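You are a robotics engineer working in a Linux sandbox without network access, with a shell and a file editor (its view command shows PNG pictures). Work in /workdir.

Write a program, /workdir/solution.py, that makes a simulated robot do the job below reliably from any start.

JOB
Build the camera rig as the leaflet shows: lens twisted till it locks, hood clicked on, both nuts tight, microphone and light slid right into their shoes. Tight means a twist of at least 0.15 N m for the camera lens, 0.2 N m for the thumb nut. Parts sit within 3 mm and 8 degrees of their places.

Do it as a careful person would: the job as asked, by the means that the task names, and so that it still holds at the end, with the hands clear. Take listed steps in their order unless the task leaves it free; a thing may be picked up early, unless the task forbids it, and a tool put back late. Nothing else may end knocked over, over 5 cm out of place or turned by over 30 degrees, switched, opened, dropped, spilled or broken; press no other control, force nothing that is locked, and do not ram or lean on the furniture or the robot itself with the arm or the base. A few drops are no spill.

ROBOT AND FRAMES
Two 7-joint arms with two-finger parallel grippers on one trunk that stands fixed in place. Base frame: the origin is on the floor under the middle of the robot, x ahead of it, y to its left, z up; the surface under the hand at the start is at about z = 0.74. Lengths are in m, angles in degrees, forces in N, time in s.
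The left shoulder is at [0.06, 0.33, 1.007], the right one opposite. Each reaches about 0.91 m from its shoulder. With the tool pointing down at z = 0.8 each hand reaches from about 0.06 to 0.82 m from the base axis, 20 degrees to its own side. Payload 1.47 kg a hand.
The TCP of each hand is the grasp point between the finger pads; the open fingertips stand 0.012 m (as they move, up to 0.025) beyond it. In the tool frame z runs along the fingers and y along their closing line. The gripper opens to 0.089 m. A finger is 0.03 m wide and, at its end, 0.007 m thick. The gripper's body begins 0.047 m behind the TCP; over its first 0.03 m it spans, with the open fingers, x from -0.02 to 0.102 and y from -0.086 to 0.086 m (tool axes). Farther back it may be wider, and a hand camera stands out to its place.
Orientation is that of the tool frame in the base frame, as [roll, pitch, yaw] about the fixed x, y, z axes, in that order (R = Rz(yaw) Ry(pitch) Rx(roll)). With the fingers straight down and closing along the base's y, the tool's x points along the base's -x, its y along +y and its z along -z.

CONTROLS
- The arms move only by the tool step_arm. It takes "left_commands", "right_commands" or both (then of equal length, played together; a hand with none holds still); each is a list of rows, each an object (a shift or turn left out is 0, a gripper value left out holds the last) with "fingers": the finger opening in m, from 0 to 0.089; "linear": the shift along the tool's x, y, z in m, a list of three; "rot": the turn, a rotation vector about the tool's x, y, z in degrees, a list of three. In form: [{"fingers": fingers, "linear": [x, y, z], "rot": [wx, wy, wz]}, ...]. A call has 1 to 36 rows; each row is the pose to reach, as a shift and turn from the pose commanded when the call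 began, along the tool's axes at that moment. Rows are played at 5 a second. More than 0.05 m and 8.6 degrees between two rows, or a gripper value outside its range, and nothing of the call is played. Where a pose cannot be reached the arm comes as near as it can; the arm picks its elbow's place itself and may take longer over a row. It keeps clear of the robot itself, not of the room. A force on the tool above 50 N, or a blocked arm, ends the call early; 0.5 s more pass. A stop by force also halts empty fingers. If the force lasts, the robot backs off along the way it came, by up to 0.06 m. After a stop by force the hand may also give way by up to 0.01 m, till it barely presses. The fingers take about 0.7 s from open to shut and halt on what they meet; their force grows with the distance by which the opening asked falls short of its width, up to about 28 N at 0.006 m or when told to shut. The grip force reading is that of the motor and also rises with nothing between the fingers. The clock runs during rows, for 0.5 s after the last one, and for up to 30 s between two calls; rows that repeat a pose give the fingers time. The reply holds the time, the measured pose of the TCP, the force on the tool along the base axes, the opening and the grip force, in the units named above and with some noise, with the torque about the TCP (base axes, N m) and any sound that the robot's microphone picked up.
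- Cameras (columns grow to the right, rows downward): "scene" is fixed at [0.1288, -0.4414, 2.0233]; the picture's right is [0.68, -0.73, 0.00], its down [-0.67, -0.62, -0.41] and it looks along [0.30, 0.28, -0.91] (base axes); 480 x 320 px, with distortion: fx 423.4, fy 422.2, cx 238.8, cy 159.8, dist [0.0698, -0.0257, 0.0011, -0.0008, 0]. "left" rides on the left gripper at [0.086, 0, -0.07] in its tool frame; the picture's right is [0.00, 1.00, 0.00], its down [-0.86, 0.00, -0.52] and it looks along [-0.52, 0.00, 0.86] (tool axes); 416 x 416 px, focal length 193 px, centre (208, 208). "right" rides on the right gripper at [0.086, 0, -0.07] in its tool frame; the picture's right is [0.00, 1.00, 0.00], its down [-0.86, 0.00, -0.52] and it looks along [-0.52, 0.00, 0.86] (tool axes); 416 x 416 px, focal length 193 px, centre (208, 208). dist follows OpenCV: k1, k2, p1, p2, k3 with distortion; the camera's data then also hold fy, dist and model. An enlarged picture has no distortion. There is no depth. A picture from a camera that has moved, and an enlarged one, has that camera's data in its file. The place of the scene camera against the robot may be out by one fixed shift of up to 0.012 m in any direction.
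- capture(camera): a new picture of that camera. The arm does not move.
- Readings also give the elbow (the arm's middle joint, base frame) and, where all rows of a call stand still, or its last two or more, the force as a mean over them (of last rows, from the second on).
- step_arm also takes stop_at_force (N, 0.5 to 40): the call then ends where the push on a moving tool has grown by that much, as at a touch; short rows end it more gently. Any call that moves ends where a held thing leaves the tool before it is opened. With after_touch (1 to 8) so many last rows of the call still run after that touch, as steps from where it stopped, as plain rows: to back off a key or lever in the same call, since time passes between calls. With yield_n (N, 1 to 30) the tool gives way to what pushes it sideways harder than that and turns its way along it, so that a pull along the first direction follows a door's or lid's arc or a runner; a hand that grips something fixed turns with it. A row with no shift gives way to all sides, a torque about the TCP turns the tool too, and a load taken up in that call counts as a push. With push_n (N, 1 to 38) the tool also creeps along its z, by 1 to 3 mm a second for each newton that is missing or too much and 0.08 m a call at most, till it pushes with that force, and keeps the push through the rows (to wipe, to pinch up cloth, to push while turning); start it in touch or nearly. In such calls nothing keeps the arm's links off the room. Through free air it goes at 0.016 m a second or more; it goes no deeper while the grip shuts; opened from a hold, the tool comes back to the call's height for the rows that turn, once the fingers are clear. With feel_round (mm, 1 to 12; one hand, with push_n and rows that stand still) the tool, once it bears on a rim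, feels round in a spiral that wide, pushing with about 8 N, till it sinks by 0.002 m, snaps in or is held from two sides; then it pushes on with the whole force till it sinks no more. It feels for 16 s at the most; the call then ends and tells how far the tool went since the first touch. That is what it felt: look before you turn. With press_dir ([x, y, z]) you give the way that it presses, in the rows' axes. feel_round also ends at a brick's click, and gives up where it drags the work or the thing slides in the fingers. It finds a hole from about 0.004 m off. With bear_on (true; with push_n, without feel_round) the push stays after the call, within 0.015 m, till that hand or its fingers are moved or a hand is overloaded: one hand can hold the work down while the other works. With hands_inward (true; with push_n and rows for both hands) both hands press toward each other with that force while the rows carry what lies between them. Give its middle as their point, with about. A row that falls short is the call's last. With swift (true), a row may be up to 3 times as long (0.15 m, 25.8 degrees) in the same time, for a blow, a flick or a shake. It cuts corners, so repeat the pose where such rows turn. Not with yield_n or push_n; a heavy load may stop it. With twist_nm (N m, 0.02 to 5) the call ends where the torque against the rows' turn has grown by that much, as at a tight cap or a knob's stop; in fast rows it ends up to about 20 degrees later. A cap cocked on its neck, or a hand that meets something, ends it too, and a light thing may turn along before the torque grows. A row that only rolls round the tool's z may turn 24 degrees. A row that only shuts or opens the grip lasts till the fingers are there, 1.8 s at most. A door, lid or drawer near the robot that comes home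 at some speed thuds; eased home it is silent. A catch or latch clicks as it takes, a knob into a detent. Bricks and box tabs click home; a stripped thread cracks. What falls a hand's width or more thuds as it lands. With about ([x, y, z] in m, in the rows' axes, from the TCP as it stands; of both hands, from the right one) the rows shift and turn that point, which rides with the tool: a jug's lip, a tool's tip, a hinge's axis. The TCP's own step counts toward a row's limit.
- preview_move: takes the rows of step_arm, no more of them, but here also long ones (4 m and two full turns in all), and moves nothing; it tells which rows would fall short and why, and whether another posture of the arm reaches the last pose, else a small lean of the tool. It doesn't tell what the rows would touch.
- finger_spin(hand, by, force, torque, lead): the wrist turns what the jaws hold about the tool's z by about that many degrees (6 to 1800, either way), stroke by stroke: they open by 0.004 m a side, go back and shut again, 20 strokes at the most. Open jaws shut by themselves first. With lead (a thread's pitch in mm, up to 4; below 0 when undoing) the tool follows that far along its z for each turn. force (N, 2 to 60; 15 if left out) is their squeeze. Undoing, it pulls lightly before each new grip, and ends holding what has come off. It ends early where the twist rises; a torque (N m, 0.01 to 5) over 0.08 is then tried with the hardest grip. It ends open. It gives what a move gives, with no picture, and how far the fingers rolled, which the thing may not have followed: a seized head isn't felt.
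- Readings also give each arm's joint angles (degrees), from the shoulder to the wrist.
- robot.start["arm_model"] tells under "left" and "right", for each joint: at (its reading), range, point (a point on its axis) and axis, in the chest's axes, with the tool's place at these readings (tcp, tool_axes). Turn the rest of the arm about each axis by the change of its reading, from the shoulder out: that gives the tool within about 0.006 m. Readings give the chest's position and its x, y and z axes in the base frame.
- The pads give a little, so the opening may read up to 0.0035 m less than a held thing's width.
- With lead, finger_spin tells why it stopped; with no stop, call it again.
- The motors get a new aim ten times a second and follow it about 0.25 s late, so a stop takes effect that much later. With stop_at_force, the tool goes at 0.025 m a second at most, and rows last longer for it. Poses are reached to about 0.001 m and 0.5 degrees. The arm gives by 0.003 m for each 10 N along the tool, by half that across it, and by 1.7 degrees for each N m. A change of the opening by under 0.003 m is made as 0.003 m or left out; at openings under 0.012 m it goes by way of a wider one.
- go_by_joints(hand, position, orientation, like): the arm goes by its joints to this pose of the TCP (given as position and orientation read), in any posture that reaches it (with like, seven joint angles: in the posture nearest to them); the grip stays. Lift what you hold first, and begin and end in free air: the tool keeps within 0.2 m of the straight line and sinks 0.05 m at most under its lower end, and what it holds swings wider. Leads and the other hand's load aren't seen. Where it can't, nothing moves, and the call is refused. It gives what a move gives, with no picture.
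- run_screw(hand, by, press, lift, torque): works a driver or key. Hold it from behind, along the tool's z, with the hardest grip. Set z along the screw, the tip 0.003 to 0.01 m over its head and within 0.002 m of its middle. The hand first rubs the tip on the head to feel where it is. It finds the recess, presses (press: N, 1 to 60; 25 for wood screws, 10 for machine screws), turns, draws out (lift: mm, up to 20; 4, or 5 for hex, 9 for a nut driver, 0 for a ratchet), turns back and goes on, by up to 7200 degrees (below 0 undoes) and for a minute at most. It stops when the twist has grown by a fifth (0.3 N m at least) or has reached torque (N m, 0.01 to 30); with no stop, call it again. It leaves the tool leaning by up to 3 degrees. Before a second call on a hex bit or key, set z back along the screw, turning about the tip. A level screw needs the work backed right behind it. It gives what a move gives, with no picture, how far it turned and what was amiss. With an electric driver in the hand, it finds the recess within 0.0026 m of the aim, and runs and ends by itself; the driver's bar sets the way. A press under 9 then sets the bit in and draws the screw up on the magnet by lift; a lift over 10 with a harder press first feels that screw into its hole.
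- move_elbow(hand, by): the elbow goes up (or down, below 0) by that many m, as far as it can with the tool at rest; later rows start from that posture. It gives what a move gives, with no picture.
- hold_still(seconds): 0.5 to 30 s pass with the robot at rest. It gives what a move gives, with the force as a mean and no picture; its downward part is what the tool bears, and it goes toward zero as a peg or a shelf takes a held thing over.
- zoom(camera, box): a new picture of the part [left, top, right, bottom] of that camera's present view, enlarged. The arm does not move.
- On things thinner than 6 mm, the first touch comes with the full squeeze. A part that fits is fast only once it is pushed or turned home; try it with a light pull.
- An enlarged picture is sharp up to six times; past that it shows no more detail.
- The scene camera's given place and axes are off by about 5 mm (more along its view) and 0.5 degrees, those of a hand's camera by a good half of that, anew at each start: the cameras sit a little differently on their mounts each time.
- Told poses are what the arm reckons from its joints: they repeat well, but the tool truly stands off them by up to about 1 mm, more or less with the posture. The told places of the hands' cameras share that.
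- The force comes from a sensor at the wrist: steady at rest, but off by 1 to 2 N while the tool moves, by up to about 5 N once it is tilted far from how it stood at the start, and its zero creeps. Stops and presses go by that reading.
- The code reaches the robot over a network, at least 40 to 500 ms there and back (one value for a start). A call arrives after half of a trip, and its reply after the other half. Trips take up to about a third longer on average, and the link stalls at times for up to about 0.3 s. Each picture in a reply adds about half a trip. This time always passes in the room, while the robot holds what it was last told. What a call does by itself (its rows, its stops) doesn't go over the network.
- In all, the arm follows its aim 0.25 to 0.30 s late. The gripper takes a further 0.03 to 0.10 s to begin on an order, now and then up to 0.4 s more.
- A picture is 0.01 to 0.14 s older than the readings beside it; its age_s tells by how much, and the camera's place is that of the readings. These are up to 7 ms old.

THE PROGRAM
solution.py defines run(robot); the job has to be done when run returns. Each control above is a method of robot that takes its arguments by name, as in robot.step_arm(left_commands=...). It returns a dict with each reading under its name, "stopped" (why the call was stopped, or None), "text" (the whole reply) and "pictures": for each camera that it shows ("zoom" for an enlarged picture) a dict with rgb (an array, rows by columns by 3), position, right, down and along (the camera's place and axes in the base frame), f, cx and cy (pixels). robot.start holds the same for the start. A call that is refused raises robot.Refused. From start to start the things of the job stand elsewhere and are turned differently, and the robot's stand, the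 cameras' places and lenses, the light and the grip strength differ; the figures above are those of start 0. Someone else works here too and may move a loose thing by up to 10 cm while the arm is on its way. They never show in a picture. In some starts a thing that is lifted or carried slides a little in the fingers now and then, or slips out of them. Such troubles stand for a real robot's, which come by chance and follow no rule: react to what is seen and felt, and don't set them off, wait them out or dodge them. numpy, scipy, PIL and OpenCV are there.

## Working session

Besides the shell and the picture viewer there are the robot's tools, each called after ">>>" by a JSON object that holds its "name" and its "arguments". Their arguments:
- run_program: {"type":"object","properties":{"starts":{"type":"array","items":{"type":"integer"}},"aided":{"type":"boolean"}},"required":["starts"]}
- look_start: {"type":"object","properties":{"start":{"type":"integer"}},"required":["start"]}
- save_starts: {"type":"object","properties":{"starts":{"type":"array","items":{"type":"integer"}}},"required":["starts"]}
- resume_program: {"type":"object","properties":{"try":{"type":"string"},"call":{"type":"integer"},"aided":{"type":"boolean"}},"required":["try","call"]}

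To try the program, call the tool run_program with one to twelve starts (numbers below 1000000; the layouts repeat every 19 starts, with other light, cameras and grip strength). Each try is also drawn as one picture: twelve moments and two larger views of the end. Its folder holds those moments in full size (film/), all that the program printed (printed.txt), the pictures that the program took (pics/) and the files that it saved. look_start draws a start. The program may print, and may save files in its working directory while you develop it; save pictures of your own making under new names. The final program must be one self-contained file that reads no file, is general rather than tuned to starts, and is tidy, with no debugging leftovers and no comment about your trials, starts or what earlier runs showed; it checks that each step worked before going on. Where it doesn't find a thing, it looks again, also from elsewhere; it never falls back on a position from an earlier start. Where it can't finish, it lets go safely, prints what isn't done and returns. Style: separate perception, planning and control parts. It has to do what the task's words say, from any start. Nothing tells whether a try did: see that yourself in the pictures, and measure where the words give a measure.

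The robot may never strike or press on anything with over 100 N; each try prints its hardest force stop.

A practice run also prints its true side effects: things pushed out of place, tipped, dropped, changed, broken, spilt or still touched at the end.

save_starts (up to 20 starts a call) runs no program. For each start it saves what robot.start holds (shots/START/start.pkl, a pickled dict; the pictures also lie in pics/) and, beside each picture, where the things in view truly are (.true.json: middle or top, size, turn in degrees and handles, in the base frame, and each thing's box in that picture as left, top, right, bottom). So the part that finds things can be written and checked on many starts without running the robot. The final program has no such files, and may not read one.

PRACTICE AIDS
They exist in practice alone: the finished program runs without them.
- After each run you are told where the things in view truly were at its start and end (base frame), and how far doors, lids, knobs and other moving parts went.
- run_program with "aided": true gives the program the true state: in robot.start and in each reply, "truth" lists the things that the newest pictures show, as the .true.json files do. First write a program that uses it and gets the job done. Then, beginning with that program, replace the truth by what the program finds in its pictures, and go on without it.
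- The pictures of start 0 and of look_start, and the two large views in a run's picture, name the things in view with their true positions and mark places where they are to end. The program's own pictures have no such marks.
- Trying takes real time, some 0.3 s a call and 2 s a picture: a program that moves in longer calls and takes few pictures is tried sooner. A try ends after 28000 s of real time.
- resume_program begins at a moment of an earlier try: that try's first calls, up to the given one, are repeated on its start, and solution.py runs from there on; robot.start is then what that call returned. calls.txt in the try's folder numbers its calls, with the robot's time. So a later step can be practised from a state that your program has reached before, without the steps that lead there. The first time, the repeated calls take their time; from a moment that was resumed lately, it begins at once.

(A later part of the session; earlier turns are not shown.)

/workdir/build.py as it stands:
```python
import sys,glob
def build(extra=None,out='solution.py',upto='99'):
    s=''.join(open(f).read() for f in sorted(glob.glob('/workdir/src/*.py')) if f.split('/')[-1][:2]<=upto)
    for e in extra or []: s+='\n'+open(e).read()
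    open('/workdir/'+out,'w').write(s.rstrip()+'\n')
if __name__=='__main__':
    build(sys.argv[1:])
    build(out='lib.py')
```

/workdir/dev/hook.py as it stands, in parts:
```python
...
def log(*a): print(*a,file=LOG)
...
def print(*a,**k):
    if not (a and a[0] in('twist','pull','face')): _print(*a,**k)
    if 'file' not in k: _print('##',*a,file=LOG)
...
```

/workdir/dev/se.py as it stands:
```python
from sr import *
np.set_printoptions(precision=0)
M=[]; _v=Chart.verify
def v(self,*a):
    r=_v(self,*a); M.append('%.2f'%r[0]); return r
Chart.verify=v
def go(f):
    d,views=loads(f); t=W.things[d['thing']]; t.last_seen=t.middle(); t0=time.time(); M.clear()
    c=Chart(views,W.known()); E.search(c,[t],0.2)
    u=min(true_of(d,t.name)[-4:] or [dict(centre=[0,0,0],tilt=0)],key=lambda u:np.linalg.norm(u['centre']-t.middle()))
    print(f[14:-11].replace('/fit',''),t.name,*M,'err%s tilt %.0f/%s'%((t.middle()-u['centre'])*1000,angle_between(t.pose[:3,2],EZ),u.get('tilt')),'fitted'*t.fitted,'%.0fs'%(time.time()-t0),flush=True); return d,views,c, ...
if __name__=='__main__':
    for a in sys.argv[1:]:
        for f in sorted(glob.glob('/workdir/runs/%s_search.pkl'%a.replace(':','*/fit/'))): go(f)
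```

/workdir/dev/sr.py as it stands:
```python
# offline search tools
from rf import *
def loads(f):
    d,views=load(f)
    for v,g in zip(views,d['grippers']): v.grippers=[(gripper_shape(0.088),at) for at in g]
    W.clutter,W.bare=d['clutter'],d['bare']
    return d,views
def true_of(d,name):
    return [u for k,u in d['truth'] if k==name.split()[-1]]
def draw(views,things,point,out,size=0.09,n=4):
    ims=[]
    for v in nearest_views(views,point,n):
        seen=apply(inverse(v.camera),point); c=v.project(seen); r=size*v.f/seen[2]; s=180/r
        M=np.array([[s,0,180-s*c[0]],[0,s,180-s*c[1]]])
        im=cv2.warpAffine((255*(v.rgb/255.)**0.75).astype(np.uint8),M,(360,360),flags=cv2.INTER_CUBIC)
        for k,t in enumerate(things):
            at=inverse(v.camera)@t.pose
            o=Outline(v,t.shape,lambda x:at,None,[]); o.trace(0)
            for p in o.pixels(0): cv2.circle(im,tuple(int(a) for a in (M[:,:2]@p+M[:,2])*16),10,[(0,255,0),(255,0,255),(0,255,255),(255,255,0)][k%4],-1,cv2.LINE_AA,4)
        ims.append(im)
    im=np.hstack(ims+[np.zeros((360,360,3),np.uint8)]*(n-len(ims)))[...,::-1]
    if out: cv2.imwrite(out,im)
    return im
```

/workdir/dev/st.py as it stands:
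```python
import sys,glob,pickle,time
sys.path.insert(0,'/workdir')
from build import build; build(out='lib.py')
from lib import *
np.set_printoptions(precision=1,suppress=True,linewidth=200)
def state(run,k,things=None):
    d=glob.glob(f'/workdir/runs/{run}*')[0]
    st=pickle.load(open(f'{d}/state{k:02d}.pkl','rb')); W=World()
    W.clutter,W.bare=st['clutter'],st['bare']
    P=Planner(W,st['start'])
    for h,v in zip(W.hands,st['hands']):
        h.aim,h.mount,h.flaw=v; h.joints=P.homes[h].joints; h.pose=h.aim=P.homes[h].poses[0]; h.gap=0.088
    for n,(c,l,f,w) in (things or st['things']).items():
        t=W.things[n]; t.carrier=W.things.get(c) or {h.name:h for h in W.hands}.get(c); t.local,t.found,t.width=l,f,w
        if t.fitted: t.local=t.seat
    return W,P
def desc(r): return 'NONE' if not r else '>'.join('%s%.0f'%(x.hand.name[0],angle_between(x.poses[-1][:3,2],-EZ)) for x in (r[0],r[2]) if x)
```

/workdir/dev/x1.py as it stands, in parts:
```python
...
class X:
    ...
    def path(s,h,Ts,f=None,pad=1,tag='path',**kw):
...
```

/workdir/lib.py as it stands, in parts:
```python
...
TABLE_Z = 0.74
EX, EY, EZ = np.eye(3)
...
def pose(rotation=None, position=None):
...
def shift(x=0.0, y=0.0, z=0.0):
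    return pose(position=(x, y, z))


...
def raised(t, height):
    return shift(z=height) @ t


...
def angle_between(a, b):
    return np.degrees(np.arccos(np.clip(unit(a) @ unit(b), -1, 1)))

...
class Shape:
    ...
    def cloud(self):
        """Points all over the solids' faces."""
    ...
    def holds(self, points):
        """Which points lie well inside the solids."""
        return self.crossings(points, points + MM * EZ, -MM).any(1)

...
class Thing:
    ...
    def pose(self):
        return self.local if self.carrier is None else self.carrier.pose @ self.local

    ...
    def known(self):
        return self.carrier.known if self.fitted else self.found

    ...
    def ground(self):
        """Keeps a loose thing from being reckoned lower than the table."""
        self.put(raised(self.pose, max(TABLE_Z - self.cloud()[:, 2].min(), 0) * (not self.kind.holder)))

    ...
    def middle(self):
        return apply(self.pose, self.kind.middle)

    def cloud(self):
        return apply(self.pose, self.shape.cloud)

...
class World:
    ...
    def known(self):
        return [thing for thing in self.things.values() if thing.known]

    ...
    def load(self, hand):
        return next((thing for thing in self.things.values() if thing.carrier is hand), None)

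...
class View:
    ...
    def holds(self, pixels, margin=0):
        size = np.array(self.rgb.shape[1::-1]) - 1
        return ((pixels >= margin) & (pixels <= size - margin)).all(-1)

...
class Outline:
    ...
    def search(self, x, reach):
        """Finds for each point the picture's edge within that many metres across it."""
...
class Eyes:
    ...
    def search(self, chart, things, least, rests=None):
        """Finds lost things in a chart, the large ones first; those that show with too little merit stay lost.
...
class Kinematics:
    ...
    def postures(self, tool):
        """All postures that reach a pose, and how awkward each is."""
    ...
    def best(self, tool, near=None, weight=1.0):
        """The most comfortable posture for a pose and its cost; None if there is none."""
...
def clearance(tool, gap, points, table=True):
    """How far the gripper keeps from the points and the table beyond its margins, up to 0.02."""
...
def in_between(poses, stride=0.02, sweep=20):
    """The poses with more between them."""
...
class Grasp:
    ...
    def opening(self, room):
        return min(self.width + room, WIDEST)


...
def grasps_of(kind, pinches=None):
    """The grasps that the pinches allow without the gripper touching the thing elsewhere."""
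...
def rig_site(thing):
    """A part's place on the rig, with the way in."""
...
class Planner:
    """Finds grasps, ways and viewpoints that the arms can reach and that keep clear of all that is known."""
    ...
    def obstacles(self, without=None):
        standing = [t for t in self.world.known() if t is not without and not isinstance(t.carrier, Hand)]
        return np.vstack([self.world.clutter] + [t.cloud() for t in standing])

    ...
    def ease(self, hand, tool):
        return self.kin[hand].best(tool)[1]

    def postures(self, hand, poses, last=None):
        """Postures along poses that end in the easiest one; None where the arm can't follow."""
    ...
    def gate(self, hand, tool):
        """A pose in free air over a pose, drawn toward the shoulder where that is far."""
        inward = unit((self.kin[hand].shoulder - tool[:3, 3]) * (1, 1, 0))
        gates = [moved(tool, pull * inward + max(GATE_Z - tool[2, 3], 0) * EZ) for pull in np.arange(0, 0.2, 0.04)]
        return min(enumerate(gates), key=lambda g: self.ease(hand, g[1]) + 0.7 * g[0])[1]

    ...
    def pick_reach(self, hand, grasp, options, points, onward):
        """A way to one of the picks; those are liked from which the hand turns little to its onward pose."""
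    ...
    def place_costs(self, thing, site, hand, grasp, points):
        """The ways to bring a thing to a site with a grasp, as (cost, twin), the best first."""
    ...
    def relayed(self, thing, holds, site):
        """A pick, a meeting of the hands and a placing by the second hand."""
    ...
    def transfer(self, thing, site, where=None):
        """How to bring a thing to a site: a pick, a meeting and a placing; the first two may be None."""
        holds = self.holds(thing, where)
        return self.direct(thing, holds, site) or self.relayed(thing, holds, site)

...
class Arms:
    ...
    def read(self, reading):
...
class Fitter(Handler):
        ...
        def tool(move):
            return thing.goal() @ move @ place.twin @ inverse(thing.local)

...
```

View /workdir/pics/m.png

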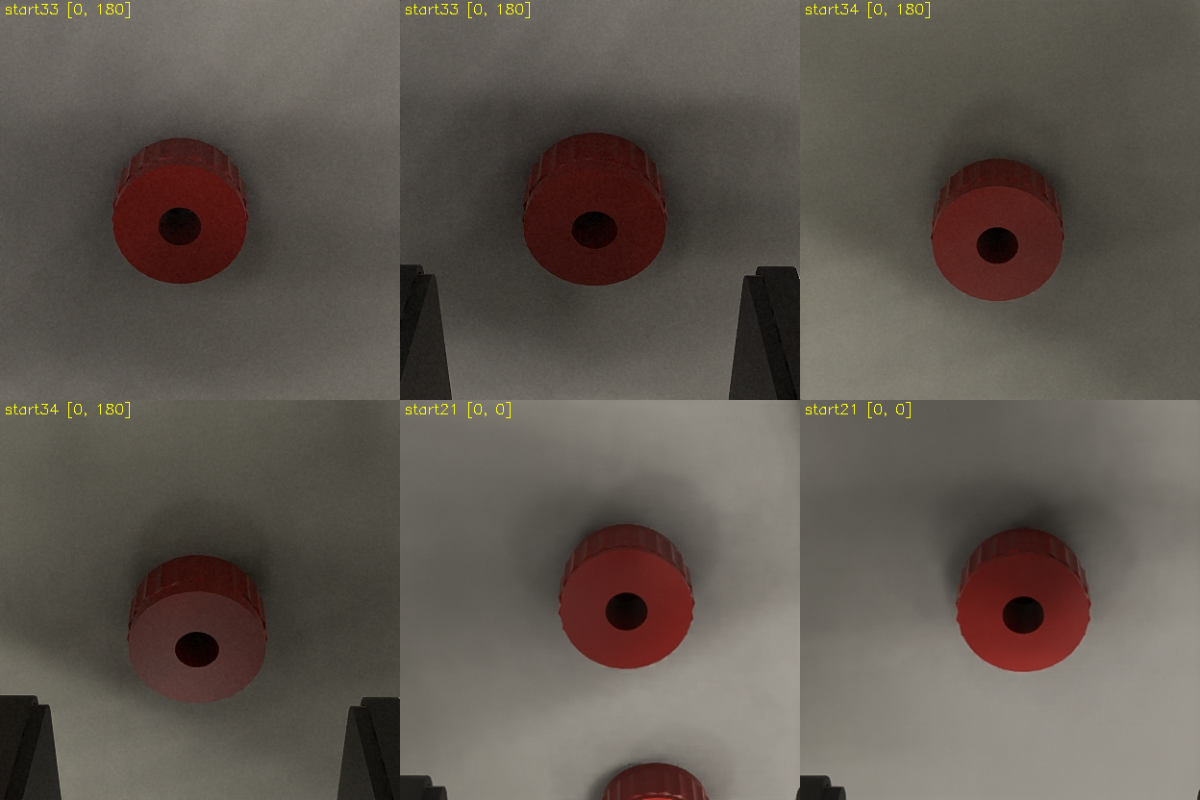

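```bash
cd /workdir/dev; cat > /tmp/t.py <<'EOF'
import sys; sys.path.insert(0,'/workdir/dev')
from st import *
W,P=state('043_start24',9); t=W.things['left nut']; site=rig_site(t)
for u in W.known(): print(u.name,u.middle()*1000,end='; ')
H=P.holds(t); print('\nholds',[(round(h[0],1),h[1].name,angle_between(h[2].tool[:3,2],-EZ).round()) for h in H])
pts=P.obstacles(t)
for hand in W.hands:
    g=grasps_of(t.kind)[0]
    print(hand.name,'place',[round(c,1) for c,_ in P.place_costs(t,site,hand,g,pts)])
    for tw in t.kind.twins[::2]:
        tools=site.tools(g,tw); print('  ',[round(clearance(x,0.036,pts)*1000,1) for x in tools],[round(P.ease(hand,x),1) for x in tools], round(angle_between(tools[-1][:3,2],-site.seat[:3,2]),1), 'pick',round(clearance(t.pose@tw@g.tool,0.037,pts)*1000,1),round(P.ease(hand,t.pose@tw@g.tool),1))
print(desc(P.transfer(t,site)))
EOF
python3 /tmp/t.py; grep -n -E "STATE|plan|##" ../runs/043_start24/log.txt | cut -c1-200 | head -40
```

```text
base [716.8 -77.7 795.8]; battery [749.3 -77.1 779.8]; camera [696.3 -78.1 788.9]; lens [652.4 -78.9 788. ]; hood [624.2 -79.4 788. ]; left grip [697.4  30.  792.3]; right grip [ 701.3 -186.   791.3]; bar [699.4 -78.2 836.8]; left nut [580.6 186.6 747.2]; right nut [585.4  77.6 747.1]; microphone [503.4  97.8 758.1]; light [ 591.7 -328.8  770.1]; filter [ 704.3 -302.9  773.8]; 
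holds [(np.float64(0.4), 'left', np.float64(0.0)), (np.float64(0.4), 'left', np.float64(0.0)), (np.float64(1.0), 'right', np.float64(15.0)), (np.float64(1.0), 'right', np.float64(15.0)), (np.float64(1.0), 'left', np.float64(15.0)), (np.float64(1.0), 'left', np.float64(15.0))]
left place [np.float64(1.8), np.float64(1.8), np.float64(1.8), np.float64(1.8), np.float64(1.8), np.float64(1.8), np.float64(1.8), np.float64(1.8), np.float64(1.8), np.float64(1.9), np.float64(2.1), np.float64(4.6)]
   [20.0, np.float64(16.5), np.float64(3.2)] [inf, np.float64(1.3), np.float64(0.9)] 0.0 pick 3.0 0.0
   [20.0, np.float64(16.2), np.float64(3.2)] [inf, np.float64(1.3), np.float64(0.9)] 0.0 pick 3.0 0.0
   [20.0, np.float64(16.2), np.float64(3.2)] [inf, np.float64(1.3), np.float64(0.9)] 0.0 pick 3.0 0.0
   [20.0, np.float64(16.5), np.float64(3.2)] [inf, np.float64(1.3), np.float64(0.9)] 0.0 pick 3.0 0.2
   [20.0, np.float64(16.2), np.float64(3.2)] [inf, np.float64(4.1), np.float64(3.6)] 0.0 pick 3.0 0.0
   [20.0, np.float64(16.2), np.float64(3.2)] [inf, np.float64(1.3), np.float64(0.9)] 0.0 pick 3.0 0.0
right place []
   [20.0, np.float64(16.5), np.float64(3.2)] [inf, inf, inf] 0.0 pick 3.0 inf
   [20.0, np.float64(16.2), np.float64(3.2)] [inf, inf, inf] 0.0 pick 3.0 inf
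   [20.0, np.float64(16.2), np.float64(3.2)] [inf, inf, inf] 0.0 pick 3.0 inf
   [20.0, np.float64(16.5), np.float64(3.2)] [inf, inf, inf] 0.0 pick 3.0 inf
   [20.0, np.float64(16.2), np.float64(3.2)] [inf, inf, inf] 0.0 pick 3.0 inf
   [20.0, np.float64(16.2), np.float64(3.2)] [inf, inf, inf] 0.0 pick 3.0 inf
NONE
62:STATE 1 call 47
63:       plan battery [('right', 'tilt 30', 'tcp', array([ 0.  ,  5.46, 43.45]), 'gap 86'), ('right', 'tilt 30', 'tcp', array([ 0.  ,  5.46, 43.45]), 'gap 77')] False
101:STATE 2 call 74
102:       plan camera [('left', 'tilt 0', 'tcp', array([ 5.5 ,  0.  , 33.42]), 'gap 84'), ('right', 'tilt 15', 'tcp', array([48.21, 30.96, 22.  ]), 'gap 53')] True
163:STATE 3 call 121
180:       plan left grip [('left', 'tilt 1', 'tcp', array([-1.03, -0.53, 72.35]), 'gap 41')] False
213:STATE 4 call 157
214:       plan lens [('left', 'tilt 45', 'tcp', array([ 7.01,  0.  , 34.01]), 'gap 72'), ('left', 'tilt 57', 'tcp', array([ 7.01,  0.  , 34.01]), 'gap 63')] False
271:STATE 5 call 203
272:       plan hood [('left', 'tilt 30', 'tcp', array([ 6.09,  0.  , 24.54]), 'gap 76'), ('left', 'tilt 60', 'tcp', array([ 6.09,  0.  , 24.54]), 'gap 67')] False
300:## hood: it slipped
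318:       plan hood [('left', 'tilt 45', 'tcp', array([10.73,  0.  , 24.73]), 'gap 76'), ('left', 'tilt 45', 'tcp', array([10.73,  0.  , 24.73]), 'gap 67')] False
382:STATE 6 call 286
383:       plan left grip [('right', 'tilt 15', 'tcp', array([ 3.5 ,  0.  , 55.05]), 'gap 50'), ('right', 'tilt 14', 'tcp', array([ 3.5 ,  0.  , 55.05]), 'gap 41')] False
423:STATE 7 call 315
424:       plan right grip [('right', 'tilt 15', 'tcp', array([ 3.5 ,  0.  , 55.05]), 'gap 50'), ('right', 'tilt 15', 'tcp', array([ 3.5 ,  0.  , 55.05]), 'gap 41')] False
459:STATE 8 call 339
460:       plan bar [('right', 'tilt 21', 'tcp', array([52.55, -4.39, 20.89]), 'gap 68'), ('right', 'tilt 21', 'tcp', array([52.55, -4.39, 20.89]), 'gap 59')] False
502:STATE 9 call 370
503:       plan left nut None None
504:## left nut: there is no place to set the left nut down
507:       plan left nut None None
508:## left nut: there is no place to set the left nut down
509:       plan left nut None None
510:## left nut: there is no place to set the left nut down
511:       plan left nut None None
512:## left nut: there is no place to set the left nut down
513:       plan left nut None None
514:## left nut: there is no place to set the left nut down
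515:       plan left nut None None
516:## left nut: there is no place to set the left nut down
517:## GAVE UP giving up on the left nut
518:## real 995 cpu 268
```

```bash
cd /workdir/dev; cat > ap.py <<'EOF'
# replay a search, then plan
from se import *
from st import desc
def after(spec,show=True):
    run,n=spec.split(':'); f=glob.glob('/workdir/runs/%s/fit/%s_search.pkl'%(run,n))[0]
    d,views,c,t=go(f); st=pickle.load(open(sorted(glob.glob('/workdir/runs/%s/state*.pkl'%run))[0],'rb')); P=Planner(W,st['start'])
    for u in W.things.values(): u.done=u.fitted and u is not t
    for h in W.hands: h.joints=P.homes[h].joints; h.pose=h.aim=P.homes[h].poses[0]; h.gap=0.088
    if not t.carrier: t.ground()
    return P,t,views
if __name__=='__main__':
    ims=[]
    for a in sys.argv[1:]:
        P,t,views=after(a); H=P.holds(t)
        print('   at',t.middle()*1000,'low %.1f'%((t.cloud()[:,2].min()-TABLE_Z)*1000),'holds',[(round(float(h[0]),1),h[1].name[0],round(h[2].width*1000)) for h in H[:6]])
        ims.append(draw(views,[t],t.middle(),None,0.09,2))
    ims+=[0*ims[0]]*(len(ims)%2); cv2.imwrite('/workdir/pics/m.png',np.vstack([np.hstack(ims[k:k+2]) for k in range(0,len(ims),2)]))
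EOF
ls ../runs/043*/fit/*_search.pkl | sed 's/.*runs.//; s/.fit./:/; s/_search.pkl//' | tr '\n' ' '; echo; python3 ap.py $(for r in 21 26 32 25; do ls ../runs/043_start$r/fit/*_search.pkl | tail -1 | sed 's/.*runs.//; s/.fit./:/; s/_search.pkl//'; done)
```

```text
043_start21:249 043_start21:425 043_start21:589 043_start24:235 043_start25:503 043_start26:187 043_start26:364 043_start26:477 043_start26:551 043_start26:629 043_start26:655 043_start32:141 043_start32:480 043_start32:561 043_start32:638 043_start33:449 043_start34:206 043_start34:400 043_start37:207 043_start37:286 043_start37:453 043_start37:530 043_start37:547 043_start37:565 
043_start21/589 filter 0.51 0.73 0.00 err[ 0.2  0.1 -2.1] tilt 89/90  8s
   at [ 609.2 -291.9  749.9] low -2.1 holds []
043_start26/655 filter 0.30 0.30 0.00 err[ 0.7 -0.1 -0.2] tilt 91/90  13s
   at [ 603.7 -289.1  741.8] low -0.0 holds []
043_start32/638 filter 0.33 0.35 0.00 err[ 0.5  0.3 -1.5] tilt 92/90  8s
   at [ 725.5 -277.7  740.5] low -1.6 holds []
043_start25/503 microphone 0.36 0.41 0.00 err[ 0.2  1.1 -0.8] tilt 80/83  16s
   at [458.2 239.1 753.1] low 0.0 holds [(2.9, 'l', 20), (2.9, 'l', 20)]
```

View /workdir/pics/m.png

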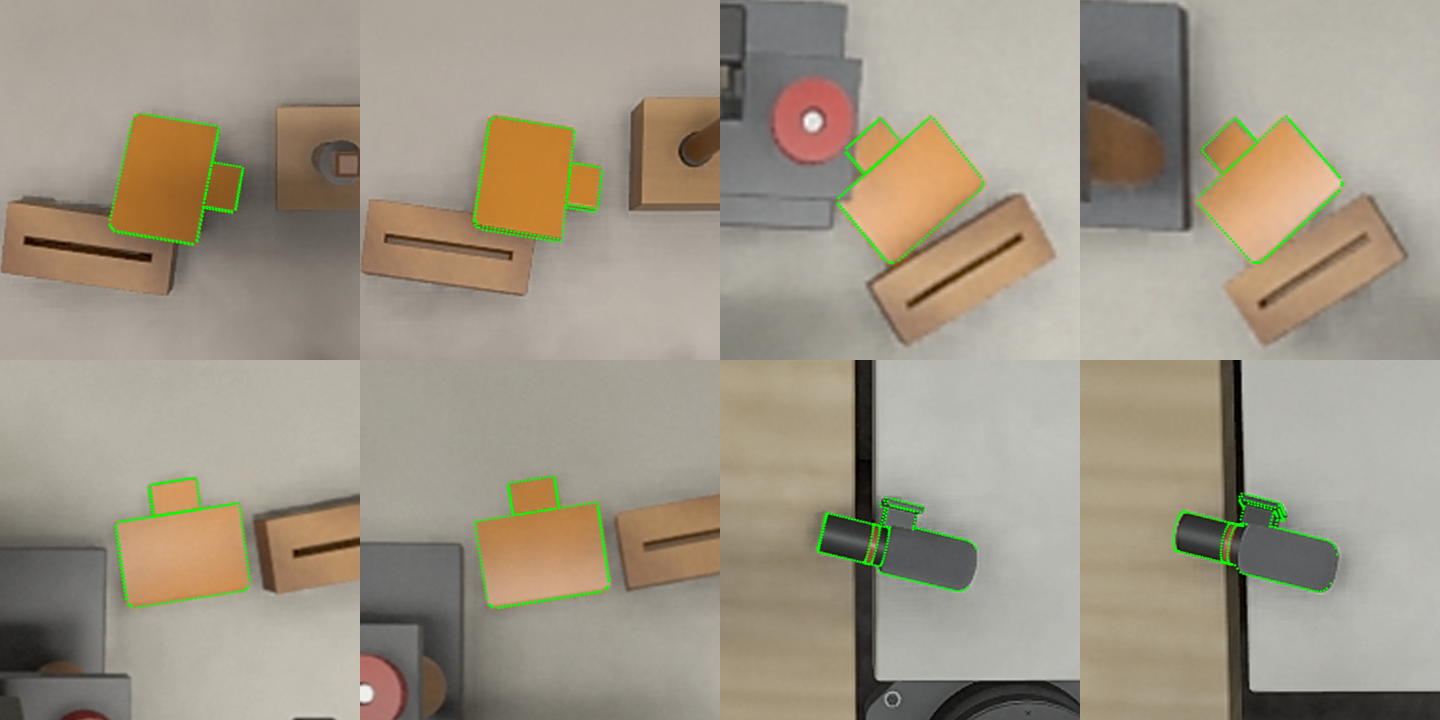

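```bash
cd /workdir; python3 - <<'EOF'
import glob,re
n=0
for f in sorted(glob.glob('/workdir/runs/0*/log.txt')):
    L=open(f).read().split('\n'); ev=[]; lifts=0
    for i,l in enumerate(L):
        if 'left the tool' in l or 'slipped out' in l:
            nm=next((x for x in L[i:i+6] if x.startswith('##')),'')[3:14]
            k=max(j for j in range(i) if 'grip>set_fingers' in L[j] or j==0)
            t=lambda s:int((re.search(r' t(\d+)',s) or [0,0])[1])
            ev.append('%s lift%d +%ds %s'%(nm.split(':')[0],lifts,t(l)-t(L[k]),re.search(r't\d+ (?:cpu\S+ )?(\S+)',l)[1][-22:] if re.search(r't\d+ ',l) else ''))
        if 'pick>grip>set' in l: lifts+=1
    if lifts>=3: n+=1; print(f[14:-8],'L%d'%lifts,ev)
print(n)
EOF
```

```text
027_start0 L4 []
032_start0 L3 []
034_start1 L3 []
034_start2 L4 []
034_start3 L5 []
034_start4 L3 []
035_start1 L3 []
035_start2 L5 ['battery lift2 +8s enter>travel>swing', 'battery lift2 +-134s ', 'lens lift5 +71s wist_on>lined_up>glide', 'lens lift5 +-333s ']
035_start3 L5 []
035_start4 L3 []
035_start5 L5 []
035_start6 L4 []
037_start13 L12 []
037_start2 L3 []
037_start5 L4 []
037_start7 L3 ['battery lift1 +5s lined_up>carry>glide']
038_start1 L12 []
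038_start7 L11 ['battery lift1 +1s bring>pick>glide']
038_start8 L10 []
039_start10 L12 []
039_start11 L17 ['battery lift1 +5s lined_up>carry>glide', 'right nut lift13 +2s bring>pick>glide']
039_start12 L13 ['battery lift1 +4s lined_up>carry>glide']
039_start13 L14 []
039_start14 L14 []
039_start15 L12 []
039_start2 L11 ['battery lift2 +1s bring>pick>glide', 'left nut lift10 +3s lined_up>carry>glide']
039_start3 L14 []
039_start4 L13 ['filter lift12 +4s lined_up>carry>glide']
039_start6 L16 ['lens lift16 +6s set_down>carry>glide']
039_start8 L12 []
039_start9 L15 []
041_start0 L12 []
041_start16 L14 []
041_start17 L12 []
041_start18 L8 []
042_start20 L11 ['battery lift1 +4s carry>gl>glide']
042_start22 L8 []
042_start24 L9 [' lift8 +24s work>recover>rise', 'hood lift8 +-544s ']
042_start25 L8 []
042_start26 L9 []
042_start27 L12 []
042_start29 L6 []
042_start30 L10 ['battery lift1 +8s carry>gl>glide']
043_start21 L16 []
043_start24 L10 []
043_start25 L11 []
043_start26 L15 []
043_start32 L15 []
043_start33 L11 []
043_start34 L11 []
043_start37 L17 ['left grip lift7 +6s carry>gl>glide', 'right nut lift12 +5s carry>gl>glide']
51
```

```bash
cd /workdir; sed -n '/DROP microphone/,$p' runs/043_start37/log.txt | grep -v -E "swing|preview|look|locate_rig|set_fingers" | cut -c1-190 | head -75
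```

```text
DROP microphone [500.63 133.77 810.32] in base [-191.94 -167.42   69.55]
515 t1333 carry>gl>drop    r [508.9 131.5 830.4] F[-0.39  0.01 -0.21] g39.1  
## microphone: it slipped
517 t1335 back_off>gl>glide    r [508.7 131.4 834. ] F[-0.4 -0.1 -0.2] g49.2  ['right hand out of reach, approached as far as the arm can: row 1 (row 1: the arm is stretched; short by 0.007 
518 t1336 back_off>gl>glide    r [508.7 131.2 836.3] F[-0.4 -0.1 -0.2] g49.2  ['right hand out of reach, approached as far as the arm can: row 1 (row 1: the arm is stretched; short by 0.009 
519 t1339 park>travel>rise    r [ 452.7   74.2 1000.4] F[-0.5  0.1 -0.3] g49.2  
       review 
       truly microphone [([0.442, 0.11, 0.758], -152.0, 171), ([0.442, 0.11, 0.758], -152.0, 171)]
       find microphone 0.48 (array([443.43, 108.87, 738.04]), 28, np.float64(1.0))
       find microphone 0.50 (array([442.9 , 108.6 , 728.06]), 28, np.float64(1.0))
       find microphone 0.26 (array([645.92,   1.01, 833.81]), -91, np.float64(1.0))
       plan microphone [('left', 'tilt 15', 'tcp', array([  0.  , -10.09,  38.57]), 'gap 44'), ('left', 'tilt 15', 'tcp', array([  0.  , -10.09,  38.57]), 'gap 35')] False
532 t1371 enter>gl>glide    l [458.2  80.1 860.4] F[ 0.  -0.4  0.4] g43.7  
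       locate microphone moved 0.0 mm 0.0 deg [0.5, 0.47] err[ 0.9 -1.4  0.2] TILT 0 true 171 
## microphone: the microphone is not where it was
535 t1375 back_off>gl>glide    l [465.2  65.9 918.6] F[ 0.2 -0.2  0.5] g53.5  
536 t1377 work>recover>rise    l [ 465.5   66.2 1000.4] F[ 0.2 -0.1  0.2] g53.5  
       review 
       truly microphone [([0.442, 0.11, 0.758], -152.0, 171), ([0.442, 0.11, 0.758], -152.0, 171)]
       find microphone 0.46 (array([442.51, 108.48, 738.24]), 28, np.float64(1.0))
       find microphone 0.51 (array([445.27, 109.23, 728.24]), 28, np.float64(1.0))
       find microphone 0.00 None
       plan microphone [('right', 'tilt 16', 'tcp', array([  0.  , -10.09,  38.57]), 'gap 44'), ('right', 'tilt 15', 'tcp', array([  0.  , -10.09,  38.57]), 'gap 35')] False
550 t1409 enter>gl>glide    r [449.   76.3 860.9] F[-0.3  0.4 -0.1] g43.9  
       locate microphone moved 0.0 mm 0.0 deg [0.45, 0.4] err[ 1.6 -1.4  1.1] TILT 6 true 171 
## microphone: the microphone is not where it was
553 t1413 back_off>gl>glide    r [451.2  59.8 918.9] F[-0.2  0.5 -0.4] g54.0  
554 t1415 work>recover>rise    r [ 451.    60.  1000.3] F[-0.2  0.4 -0.1] g54.0  
       review 
       truly microphone [([0.442, 0.11, 0.758], -152.0, 171), ([0.442, 0.11, 0.758], -152.0, 171)]
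       find microphone 0.46 (array([442.44, 108.54, 738.25]), 28, np.float64(1.0))
       find microphone 0.51 (array([444.92, 109.19, 728.19]), 28, np.float64(1.0))
       find microphone 0.00 None
       plan microphone [('left', 'tilt 5', 'tcp', array([ 0.  , -6.  , 39.11]), 'gap 44'), ('left', 'tilt 0', 'tcp', array([ 0.  , -6.  , 39.11]), 'gap 35')] False
567 t1448 enter>gl>glide    l [437.7 100.  865. ] F[ 0.4 -0.2  0.4] g43.9  
       locate microphone moved 4.7 mm 0.1 deg [0.55, 0.42] err[-1.   2.6  0.9] TILT 5 true 171 
569 t1451 pick>gl>glide    l [439.2 105.8 819.3] F[ 0.1 -0.4  0.6] g43.9  
       locate microphone moved 0.6 mm 0.1 deg [0.53, 0.34] err[-0.4  2.6  0.8] TILT 5 true 171 
571 t1455 pick>close_in>touch  {'stop_at_force': 6}  l [442.6 106.5 779.3] F[ 0.5 -0.3  0.2] g43.9  
573 t1458 pick>gl>glide    l [442.6 107.2 810. ] F[ 0.3 -0.6  0.2] g25.2  
       STALE microphone in hand [-1.4   3.23  0.44] tilt 178
       locate_held microphone moved 12.0 mm 0.8 deg [0.89] err[  1.7   0.1 -10.5] TILT 4 true 178 
       plan microphone [('left', 'tilt 1', 'tcp', array([-0.34, -1.58, 50.02]), 'gap 34')] False
       STALE microphone in hand [ 1.73  0.13 -9.49] tilt 178
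       locate_held microphone moved 0.2 mm 0.1 deg [0.89] err[ 1.7  0.2 -9.5] TILT 4 true 178 
       low way [810, 810, 873, 936, 916] turn 113
577 t1465 carry>gl>glide    l [644.8   2.5 915.6] F[ 0.1 -0.3  0.5] g24.7  
579 t1470 enter>gl>glide    r [ 697.2 -144.8  982.6] F[-0.6  0.5  0.1] g88.1  
       locate_held microphone moved 0.7 mm 0.3 deg [0.69] err[  0.4   0.2 -10.3] TILT 1 true 178 
582 t1478 cpu6.3 lined_up>gl>glide    l [646.5   2.4 916. ] F[ 0.1 -0.2  0.1] g24.7  
583 t1480 slide_in>lined_up>touch  {'stop_at_force': 4}  l [646.6   2.1 890.7] F[ 0.4 -0.4  0.4] g24.7  
       locate_held microphone moved 0.2 mm 0.1 deg [0.65] err[  1.6  -0.5 -10.4] TILT 0 true 178 
586 t1486 cpu3.6 slide_in>lined_up>settle    l [646.6   2.1 891. ] F[ 0.3 -0.5  0.5] g24.7  
587 t1487 slide_in>lined_up>settle    l [646.4   1.3 891.1] F[ 0.  -0.2  0.3] g24.7  
588 t1488 slide_in>lined_up>settle    l [646.3   1.3 890.7] F[ 0.1 -0.2  0.3] g24.7  
589 t1489 work>slide_in>settle    l [647.7   1.6 890.2] F[ 0.2 -0.6  0.5] g24.7  
590 t1490 work>slide_in>settle    l [646.6   2.  890. ] F[ 0.4 -0.1  0.2] g24.7  
591 t1492 work>slide_in>settle    l [647.1   1.7 889.9] F[ 0.2 -0.2  0.2] g24.7  
592 t1493 work>slide_in>touch  {'stop_at_force': 2}  l [647.3   1.4 880.8] F[ 0.2 -0.4  0.4] g24.7  
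593 t1495 lined_up><genexpr>>touch  {'stop_at_force': 4}  l [646.4   1.9 891.4] F[ 0.  -0.4  0.5] g24.7  
594 t1497 lined_up><genexpr>>touch  {'stop_at_force': 4}  l [646.1   1.7 916.3] F[ 0.2 -0.1  0.1] g24.7  
## microphone: the microphone did not meet the bar
595 t1499 work>recover>rise    l [ 611.2   21.  1000.1] F[ 0.2 -0.5  0.2] g24.7  
596 t1501 work>recover>rise    r [ 696.9 -145.   999.9] F[-0.5  0.6  0.3] g88.1  
       plan microphone [('left', 'tilt 1', 'tcp', array([-0.2 , -1.5 , 50.47]), 'gap 34')] False
       locate_held microphone moved 0.5 mm 0.3 deg [0.89] err[ 1.4 -0.5 -9.5] TILT 0 true 178 
       low way [1000, 1000, 958, 916, 916] turn 0
600 t1508 carry>gl>glide    l [646.    1.7 915.7] F[ 0.38 -0.51 -0.02] g24.7  
602 t1513 enter>gl>glide    r [ 698.8 -145.   981.7] F[-0.5  0.7  0.2] g88.1  
       locate_held microphone moved 0.4 mm 0.2 deg [0.7] err[  1.   -0.7 -10.6] TILT 0 true 178 
605 t1518 cpu3.6 lined_up>gl>glide    l [646.2   2.9 916.6] F[-0.1 -0.4  0.1] g24.7  
606 t1520 slide_in>lined_up>touch  {'stop_at_force': 4}  l [646.3   2.8 891.6] F[ 0.3 -0.1  0.3] g24.7  
       locate_held microphone moved 0.3 mm 0.2 deg [0.67] err[  1.2   0.4 -10.8] TILT 1 true 178 
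609 t1526 cpu3.9 slide_in>lined_up>settle    l [646.4   1.6 891.3] F[ 0.3 -0.2  0.1] g24.7  
610 t1528 work>slide_in>settle    l [647.    2.5 890.6] F[ 0.  -0.2  0. ] g24.7  
```

```bash
cd /workdir/dev; cat > /tmp/t.py <<'EOF'
import sys; sys.path.insert(0,'/workdir/dev')
from ap import *
P,t,views=after('043_start25:503'); site=rig_site(t); H=P.holds(t); pts=P.obstacles(t)
for c,h,g,o in H: print(h.name,c,g.tool[:3,2].round(2)*100,[(round(x[0],1),x[2]) for x in o], bool(P.pick_reach(h,g,o,pts,o[0][1])))
for name in ('place_reach','meeting','pick_reach'):
    def w(name=name,old=getattr(Planner,name)):
        def f(self,*a):
            r=old(self,*a); print(name[:5],bool(r),end='; '); return r
        setattr(Planner,name,f)
    w()
t0=time.time(); print(desc(P.relayed(t,H,site)),time.time()-t0)
for h in W.hands: print(h.name,[(tuple((g.tool[:3,2]*100).round()),g.width,round(o[0][0],1)) for g in grasps_of(t.kind) for o in [P.place_costs(t,site,h,g,pts)] if o][:8])
c=W.clutter; print('clutter near',(c[np.linalg.norm(c-t.middle(),axis=1)<0.08]*1000)[::20])
EOF
python3 /tmp/t.py 2>&1 | sed 's/np.float64//g' | cut -c1-900
```

```text
043_start25/503 microphone 0.36 0.41 0.00 err[ 0.2  1.1 -0.8] tilt 80/83  16s
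left 2.936319931100476 [-100.   -0.    0.] [((2.9), 0.038)] False
left 2.936319931100476 [-100.   -0.    0.] [((2.9), 0.038)] False
place True; meeti True; pick_ False; place True; meeti True; pick_ False; place True; meeti True; pick_ False; place True; meeti True; pick_ False; place True; meeti True; pick_ False; place True; meeti True; pick_ False; place True; meeti True; pick_ False; place True; meeti True; pick_ False; place True; meeti True; pick_ False; place True; meeti True; pick_ False; place True; meeti True; pick_ False; place True; meeti True; pick_ False; place True; meeti True; pick_ False; place True; meeti True; pick_ False; place True; meeti True; pick_ False; place True; meeti True; pick_ False; place True; meeti True; pick_ False; place True; meeti True; pick_ False; place True; meeti True; pick_ False; place True; meeti True; pick_ False; place True; meeti True; pick_ False; place True; meeti True; pick_ False; place True; meeti True; pick_ False; place True; meeti True; pick_ False; place True; 
left [(((0.0), (0.0), (-100.0)), 0.026000000000000002, (0.4)), (((0.0), (0.0), (-100.0)), 0.026000000000000002, (0.4)), (((0.0), (0.0), (-100.0)), 0.026000000000000002, (0.1)), (((0.0), (0.0), (-100.0)), 0.026000000000000002, (0.2)), (((0.0), (26.0), (-97.0)), 0.026000000000000002, (0.1)), (((0.0), (26.0), (-97.0)), 0.026000000000000002, (0.1)), (((0.0), (26.0), (-97.0)), 0.026000000000000002, (0.1)), (((0.0), (26.0), (-97.0)), 0.026000000000000002, (0.1))]
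right [(((0.0), (0.0), (-100.0)), 0.026000000000000002, (0.7)), (((0.0), (0.0), (-100.0)), 0.026000000000000002, (0.8)), (((0.0), (0.0), (-100.0)), 0.026000000000000002, (0.7)), (((0.0), (0.0), (-100.0)), 0.026000000000000002, (0.8)), (((0.0), (26.0), (-97.0)), 0.026000000000000002, (0.1)), (((0.0), (26.0), (-97.0)), 0.026000000000000002, (0.1)), (((0.0), (26.0), (-97.0)), 0.026000000000000002, (0.1)), (((0.0), (26.0), (-97.0)), 0.026000000000000002, (0.1))]
clutter near []
```

```bash
cd /workdir/dev; cat > /tmp/t.py <<'EOF'
import sys; sys.path.insert(0,'/workdir/dev')
from ap import *
P,t,views=after('043_start25:503'); site=rig_site(t); H=P.holds(t); pts=P.obstacles(t)
for c,h,g,o in H:
    tool=o[0][1]
    for poses,gap in (([tool@shift(z=-0.085),tool],o[0][2]),([raised(tool,0.09),raised(tool,0.002)],g.opening(0.003))):
        poses=[P.gate(h,poses[0])]+poses
        print([round(clearance(x,gap,pts)*1000,1) for x in in_between(poses)][-4:],P.postures(h,poses) is not None)
        for x in in_between(poses,0.05): print('   ',x[:3,3]*1000,P.kin[h].best(x))
EOF
python3 /tmp/t.py 2>&1 | sed 's/np.float64//g' | cut -c1-200 | head -20
```

```text
043_start25/503 microphone 0.36 0.41 0.00 err[ 0.2  1.1 -0.8] tilt 80/83  14s
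[20.0, 20.0, (19.1), (2.3)] True
    [ 477.7  264.6 1000. ] (array([  2.1,  -2.1,   7.5, 112.3,  -1.3,  79.7,  86. ]), (0.045593587101523926))
    [477.7 264.6 951.9] (array([-57.3,  -0.5,  66.8, 118.2,  -1.1,  71.9,  86. ]), (0.30807666783913784))
    [477.7 264.6 903.9] (array([ 23.5,   2.9, -14.1, 122.9,  -1. ,  64.2,  86. ]), (0.05769522125949279))
    [477.7 264.6 855.8] (array([ -0.4,   7.2,  10.2, 126.4,  -3.3,  56.5,  88. ]), (0.03723958210333276))
    [470.7 267.  813.9] (array([  3.9,  10.7,   5.6, 130. ,  -3.4,  49.4,  88. ]), (0.034714345300138394))
    [463.7 269.3 772.1] (array([ -0.5,  15.3,   9.6, 132.5,  -6.2,  42.4,  90. ]), (0.0300618684730388))
[20.0, 20.0, 20.0, (4.8)] False
    [ 463.7  269.3 1000. ] (array([ 10.2,  -4.8,  -0.8, 115.3,  -1.7,  79.4,  86. ]), (0.03969067565962402))
    [463.7 269.3 954. ] (array([  6.4,  -3.1,   3. , 121.1,  -1.5,  71.9,  86. ]), (0.04193111236418636))
    [463.7 269.3 908.1] (array([-64.1,  -0.4,  73.4, 125.7,  -1.4,  64.3,  86. ]), (0.3618074092613995))
    [463.7 269.3 862.1] (array([ 18.2,   4. ,  -9. , 129.2,  -1.2,  56.8,  86. ]), (0.05003803744999204))
    [463.7 269.3 818.1] (array([  1.8,   9. ,   7.5, 131.4,  -3.6,  49.6,  88. ]), (0.035282043234430994))
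    [463.7 269.3 774.1] (array([ -0.8,  15.1,   9.8, 132.5,  -6.2,  42.7,  90. ]), (0.030218812043759917))
[20.0, 20.0, (19.1), (2.3)] True
    [ 477.7  264.6 1000. ] (array([  2.1,  -2.1,   7.5, 112.3,  -1.3,  79.7, -94. ]), (0.04559358710152411))
    [477.7 264.6 951.9] (array([-57.3,  -0.5,  66.8, 118.2,  -1.1,  71.9, -94. ]), (0.30807666783913984))
    [477.7 264.6 903.9] (array([ 23.5,   2.9, -14.1, 122.9,  -1. ,  64.2, -94. ]), (0.05769522125949294))
    [477.7 264.6 855.8] (array([ -0.4,   7.2,  10.2, 126.4,  -3.3,  56.5, -92. ]), (0.0372395821033328))
```

```bash
cd /workdir; sed -n '/DROP hood/,/STATE 6/p' runs/043_start34/log.txt | grep -E "find|plan|locate |heard|##|locate_seated|shove|holds_fast" | cut -c1-220; echo; python3 - <<'EOF'
import glob,re
for f in sorted(glob.glob('/workdir/runs/04*/log.txt')+glob.glob('/workdir/runs/039*/log.txt')):
    L=open(f).read().split('\n'); out=[]
    for i,l in enumerate(L):
        if 'screw_on>tap_in>touch' in l:
            s=next(x for x in L[:i][::-1] if 'tap_in>settle' in x); z=lambda s:float(re.search(r'\[ *[-\d.]+ +[-\d.]+ +([\d.]+)',s)[1])
            out.append('%.1f'%(14-(z(s)-z(l))))
    if out: print(f[14:-8],*out,end=' | ')
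EOF
echo; grep -B14 "did not catch" runs/043_start25/log.txt | cut -c1-200;  grep -B10 "did not catch" runs/043_start33/log.txt | cut -c1-200
```

```text
193 t364 carry>gl>drop    l [ 486.4 -113.5  950.6] F[ 0.09  0.67 -0.47] g72.2  ['heard: thud']
## hood: it slipped
196 t368 find>scan>set_fingers    l [324.8  -1.4 999.4] F[-0.08  0.1  -0.33] g88.1  
197 t368 find>scan>look zoom    
199 t370 find>scan>look zoom    
202 t376 find>scan>look zoom    
204 t377 find>scan>look zoom    
206 t379 find>scan>look zoom    
       find hood 0.40 (array([552.29,  -3.64, 740.93]), 0, np.float64(1.0))
       find hood 0.42 (array([554.31,  -6.38, 748.7 ]), -46, np.float64(1.0))
       find hood 0.05 (array([ 536.02, -110.38,  794.88]), -91, np.float64(-0.1))
       plan hood [('left', 'tilt 61', 'tcp', array([ 8.61,  0.  , 22.61]), 'gap 76'), ('left', 'tilt 53', 'tcp', array([ 8.61,  0.  , 22.61]), 'gap 67')] False
       locate hood moved 0.9 mm 0.3 deg [0.94] err[-0.4 -1.   0.2] TILT 16 true 164 
       locate hood moved 0.4 mm 0.2 deg [0.94] err[-0.3 -0.7  0.4] TILT 16 true 164 
241 t460 click_on>shove>nudge    l [ 517.  -114.8  793.1] F[-4.79  2.13  1.2 ] g57.7  
242 t462 click_on>shove>nudge    l [ 517.2 -114.8  793.1] F[-9.67  3.92  2.88] g57.7  
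243 t464 click_on>shove>nudge    l [ 517.9 -114.9  793.5] F[-13.39   4.48   2.42] g57.7  
244 t466 click_on>shove>nudge    l [ 519.2 -115.3  793.3] F[-14.51   2.94   1.01] g57.7  
245 t467 click_on>shove>nudge    l [ 521.1 -115.2  793.2] F[-16.83   3.31   1.84] g57.7  
246 t469 click_on>shove>nudge    l [ 523.8 -115.4  793. ] F[-17.25   3.09   0.66] g57.7  
247 t470 click_on>shove>nudge    l [ 524.8 -115.5  792.8] F[-19.54   2.92   0.69] g57.3  
248 t472 click_on>shove>nudge    l [ 526.5 -115.9  792.9] F[-21.73   2.84   1.14] g57.3  
249 t474 click_on>shove>nudge    l [ 528.5 -115.9  792.7] F[-23.45   3.41   1.85] g57.3  
250 t475 click_on>shove>nudge    l [ 530.7 -116.1  793.1] F[-25.39   3.71   1.38] g57.3  
251 t477 click_on>shove>nudge    l [ 532.3 -116.1  792.7] F[-26.68   3.72   1.38] g57.3  
252 t479 click_on>shove>nudge    l [ 533.8 -116.1  792.6] F[-27.3    3.1    1.21] g57.3  
253 t480 click_on>shove>nudge    l [ 540.  -115.   792.9] F[-23.39   1.87   0.37] g57.3  
254 t482 click_on>shove>nudge    l [ 540.4 -115.5  792.6] F[-27.07   2.94   1.22] g57.3  
255 t484 click_on>shove>nudge    l [ 546.1 -114.9  792.6] F[-23.14   1.6   -0.33] g56.9  
256 t485 click_on>shove>nudge    l [ 548.9 -115.   793. ] F[-23.73   1.49  -0.51] g56.9  
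257 t487 click_on>shove>nudge    l [ 554.  -114.2  793.4] F[-19.46  -0.39  -1.03] g56.2  
258 t488 click_on>shove>nudge    l [ 555.2 -114.5  792.9] F[-22.65   1.32   0.52] g56.2  
259 t490 click_on>shove>nudge    l [ 560.3 -114.7  793.6] F[-18.7    0.06  -0.78] g55.8  
260 t492 click_on>shove>nudge    l [ 561.6 -115.2  793.2] F[-22.82   1.54   0.59] g55.8  
267 t503 click_on>holds_fast>nudge    l [ 551.6 -112.3  793.1] F[-1.27 -1.47 -1.28] g55.8  
268 t505 click_on>holds_fast>nudge    l [ 551.8 -112.4  793. ] F[-4.68 -0.76 -0.75] g55.8  
       locate_seated hood moved 0.2 mm 0.5 deg [0.93] err[-0.9 -1.1  0.3] [-0.04  0.15  0.51]

041_start0 6.8 10.6 10.1 10.8 6.9 | 041_start16 10.4 10.9 11.6 7.4 11.4 11.0 11.8 8.1 | 041_start17 7.7 12.6 12.5 12.6 13.0 13.4 12.5 11.8 13.4 12.5 9.3 | 
       locate_held lens moved 0.6 mm 0.8 deg [0.84] err[ 2.   1.2 -0.2] 
160 t357 cpu2.6 twist_on>lined_up>settle    l [599.4 -34.1 793. ] F[ 0.3  0.1 -1.1] g53.6  
161 t358 twist_on>lined_up>settle    l [598.4 -35.5 794.1] F[ 0.6  0.1 -1.3] g53.6  
162 t360 twist_on>lined_up>settle    l [599.5 -34.3 793.6] F[ 0.9  0.  -1.4] g53.6  
163 t361 twist_on>tap_in>settle    l [600.4 -34.4 793.8] F[ 0.5  0.  -1.2] g53.6  
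164 t362 twist_on>tap_in>settle    l [600.2 -34.4 792.7] F[ 0.3  0.1 -1.4] g53.6  
165 t363 twist_on>tap_in>settle    l [599.5 -34.5 793.7] F[ 0.5  0.3 -1.3] g53.6  
166 t366 twist_on>tap_in>touch  {'stop_at_force': 2.5}  l [605.9 -35.  793.6] F[-0.1  0.1 -0.4] g53.6 stopped in row 9 (left hand): changed by as much as was asked 
167 t368 twist_on>twist>turn_by    l [605.7 -34.9 793.4] F[-0.08  0.3  -0.32] g53.6  
168 t373 work>twist_on>twist  {'twist_nm': 0.15}  l [605.1 -39.6 791.2] F[-0.25  0.56 -0.74] g53.6  
169 t375 twist_on>holds_fast>nudge    l [602.8 -39.6 791.7] F[ 0.38  0.29 -1.54] g53.6  
170 t377 twist_on>holds_fast>nudge    l [605.  -40.  791.7] F[-0.31  0.1  -1.15] g53.6  
171 t379 lined_up><genexpr>>touch  {'stop_at_force': 4}  l [598.3 -33.9 793.7] F[ 0.5 -0.1 -1.1] g53.6  
172 t381 lined_up><genexpr>>touch  {'stop_at_force': 4}  l [579.6 -33.1 792.9] F[ 0.5 -0.1 -1.1] g53.6  
## lens: the lens did not catch in its mount
178 t335 twist_on>tap_in>settle    l [536.  -97.5 794.4] F[-0.1 -0.4 -0.5] g53.1  
179 t336 twist_on>tap_in>settle    l [536.  -98.8 793.3] F[-0.4 -0.2 -0.6] g53.1  
180 t337 twist_on>tap_in>settle    l [536.1 -97.5 794.1] F[-0.2 -0.5 -0.6] g53.1  
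181 t340 twist_on>tap_in>touch  {'stop_at_force': 2.5}  l [543.1 -98.3 793.5] F[-0.6  0.1 -0.3] g53.1 stopped in row 9 (left hand): changed by as much as was asked 
182 t341 twist_on>twist>turn_by    l [542.9 -98.4 793.3] F[-0.45  0.12 -0.39] g53.1  
183 t348 work>twist_on>twist  {'twist_nm': 0.15}  l [ 542.7 -103.9  791.4] F[-0.48 -0.23 -0.25] g53.1  
184 t350 twist_on>holds_fast>nudge    l [ 539.3 -104.   790.6] F[-0.04 -0.28 -0.1 ] g53.1  
185 t352 twist_on>holds_fast>nudge    l [ 542.2 -104.1  791. ] F[-2.25  1.18  0.82] g53.1  
186 t354 lined_up><genexpr>>touch  {'stop_at_force': 4}  l [534.1 -97.6 794.1] F[ 0.4 -0.1 -0.8] g53.1  
187 t355 lined_up><genexpr>>touch  {'stop_at_force': 4}  l [516.  -96.6 793.3] F[ 0.1 -0.1 -0.3] g53.1  
## lens: the lens did not catch in its mountTraceback (most recent call last):
  File "<stdin>", line 6, in <module>
StopIteration
```

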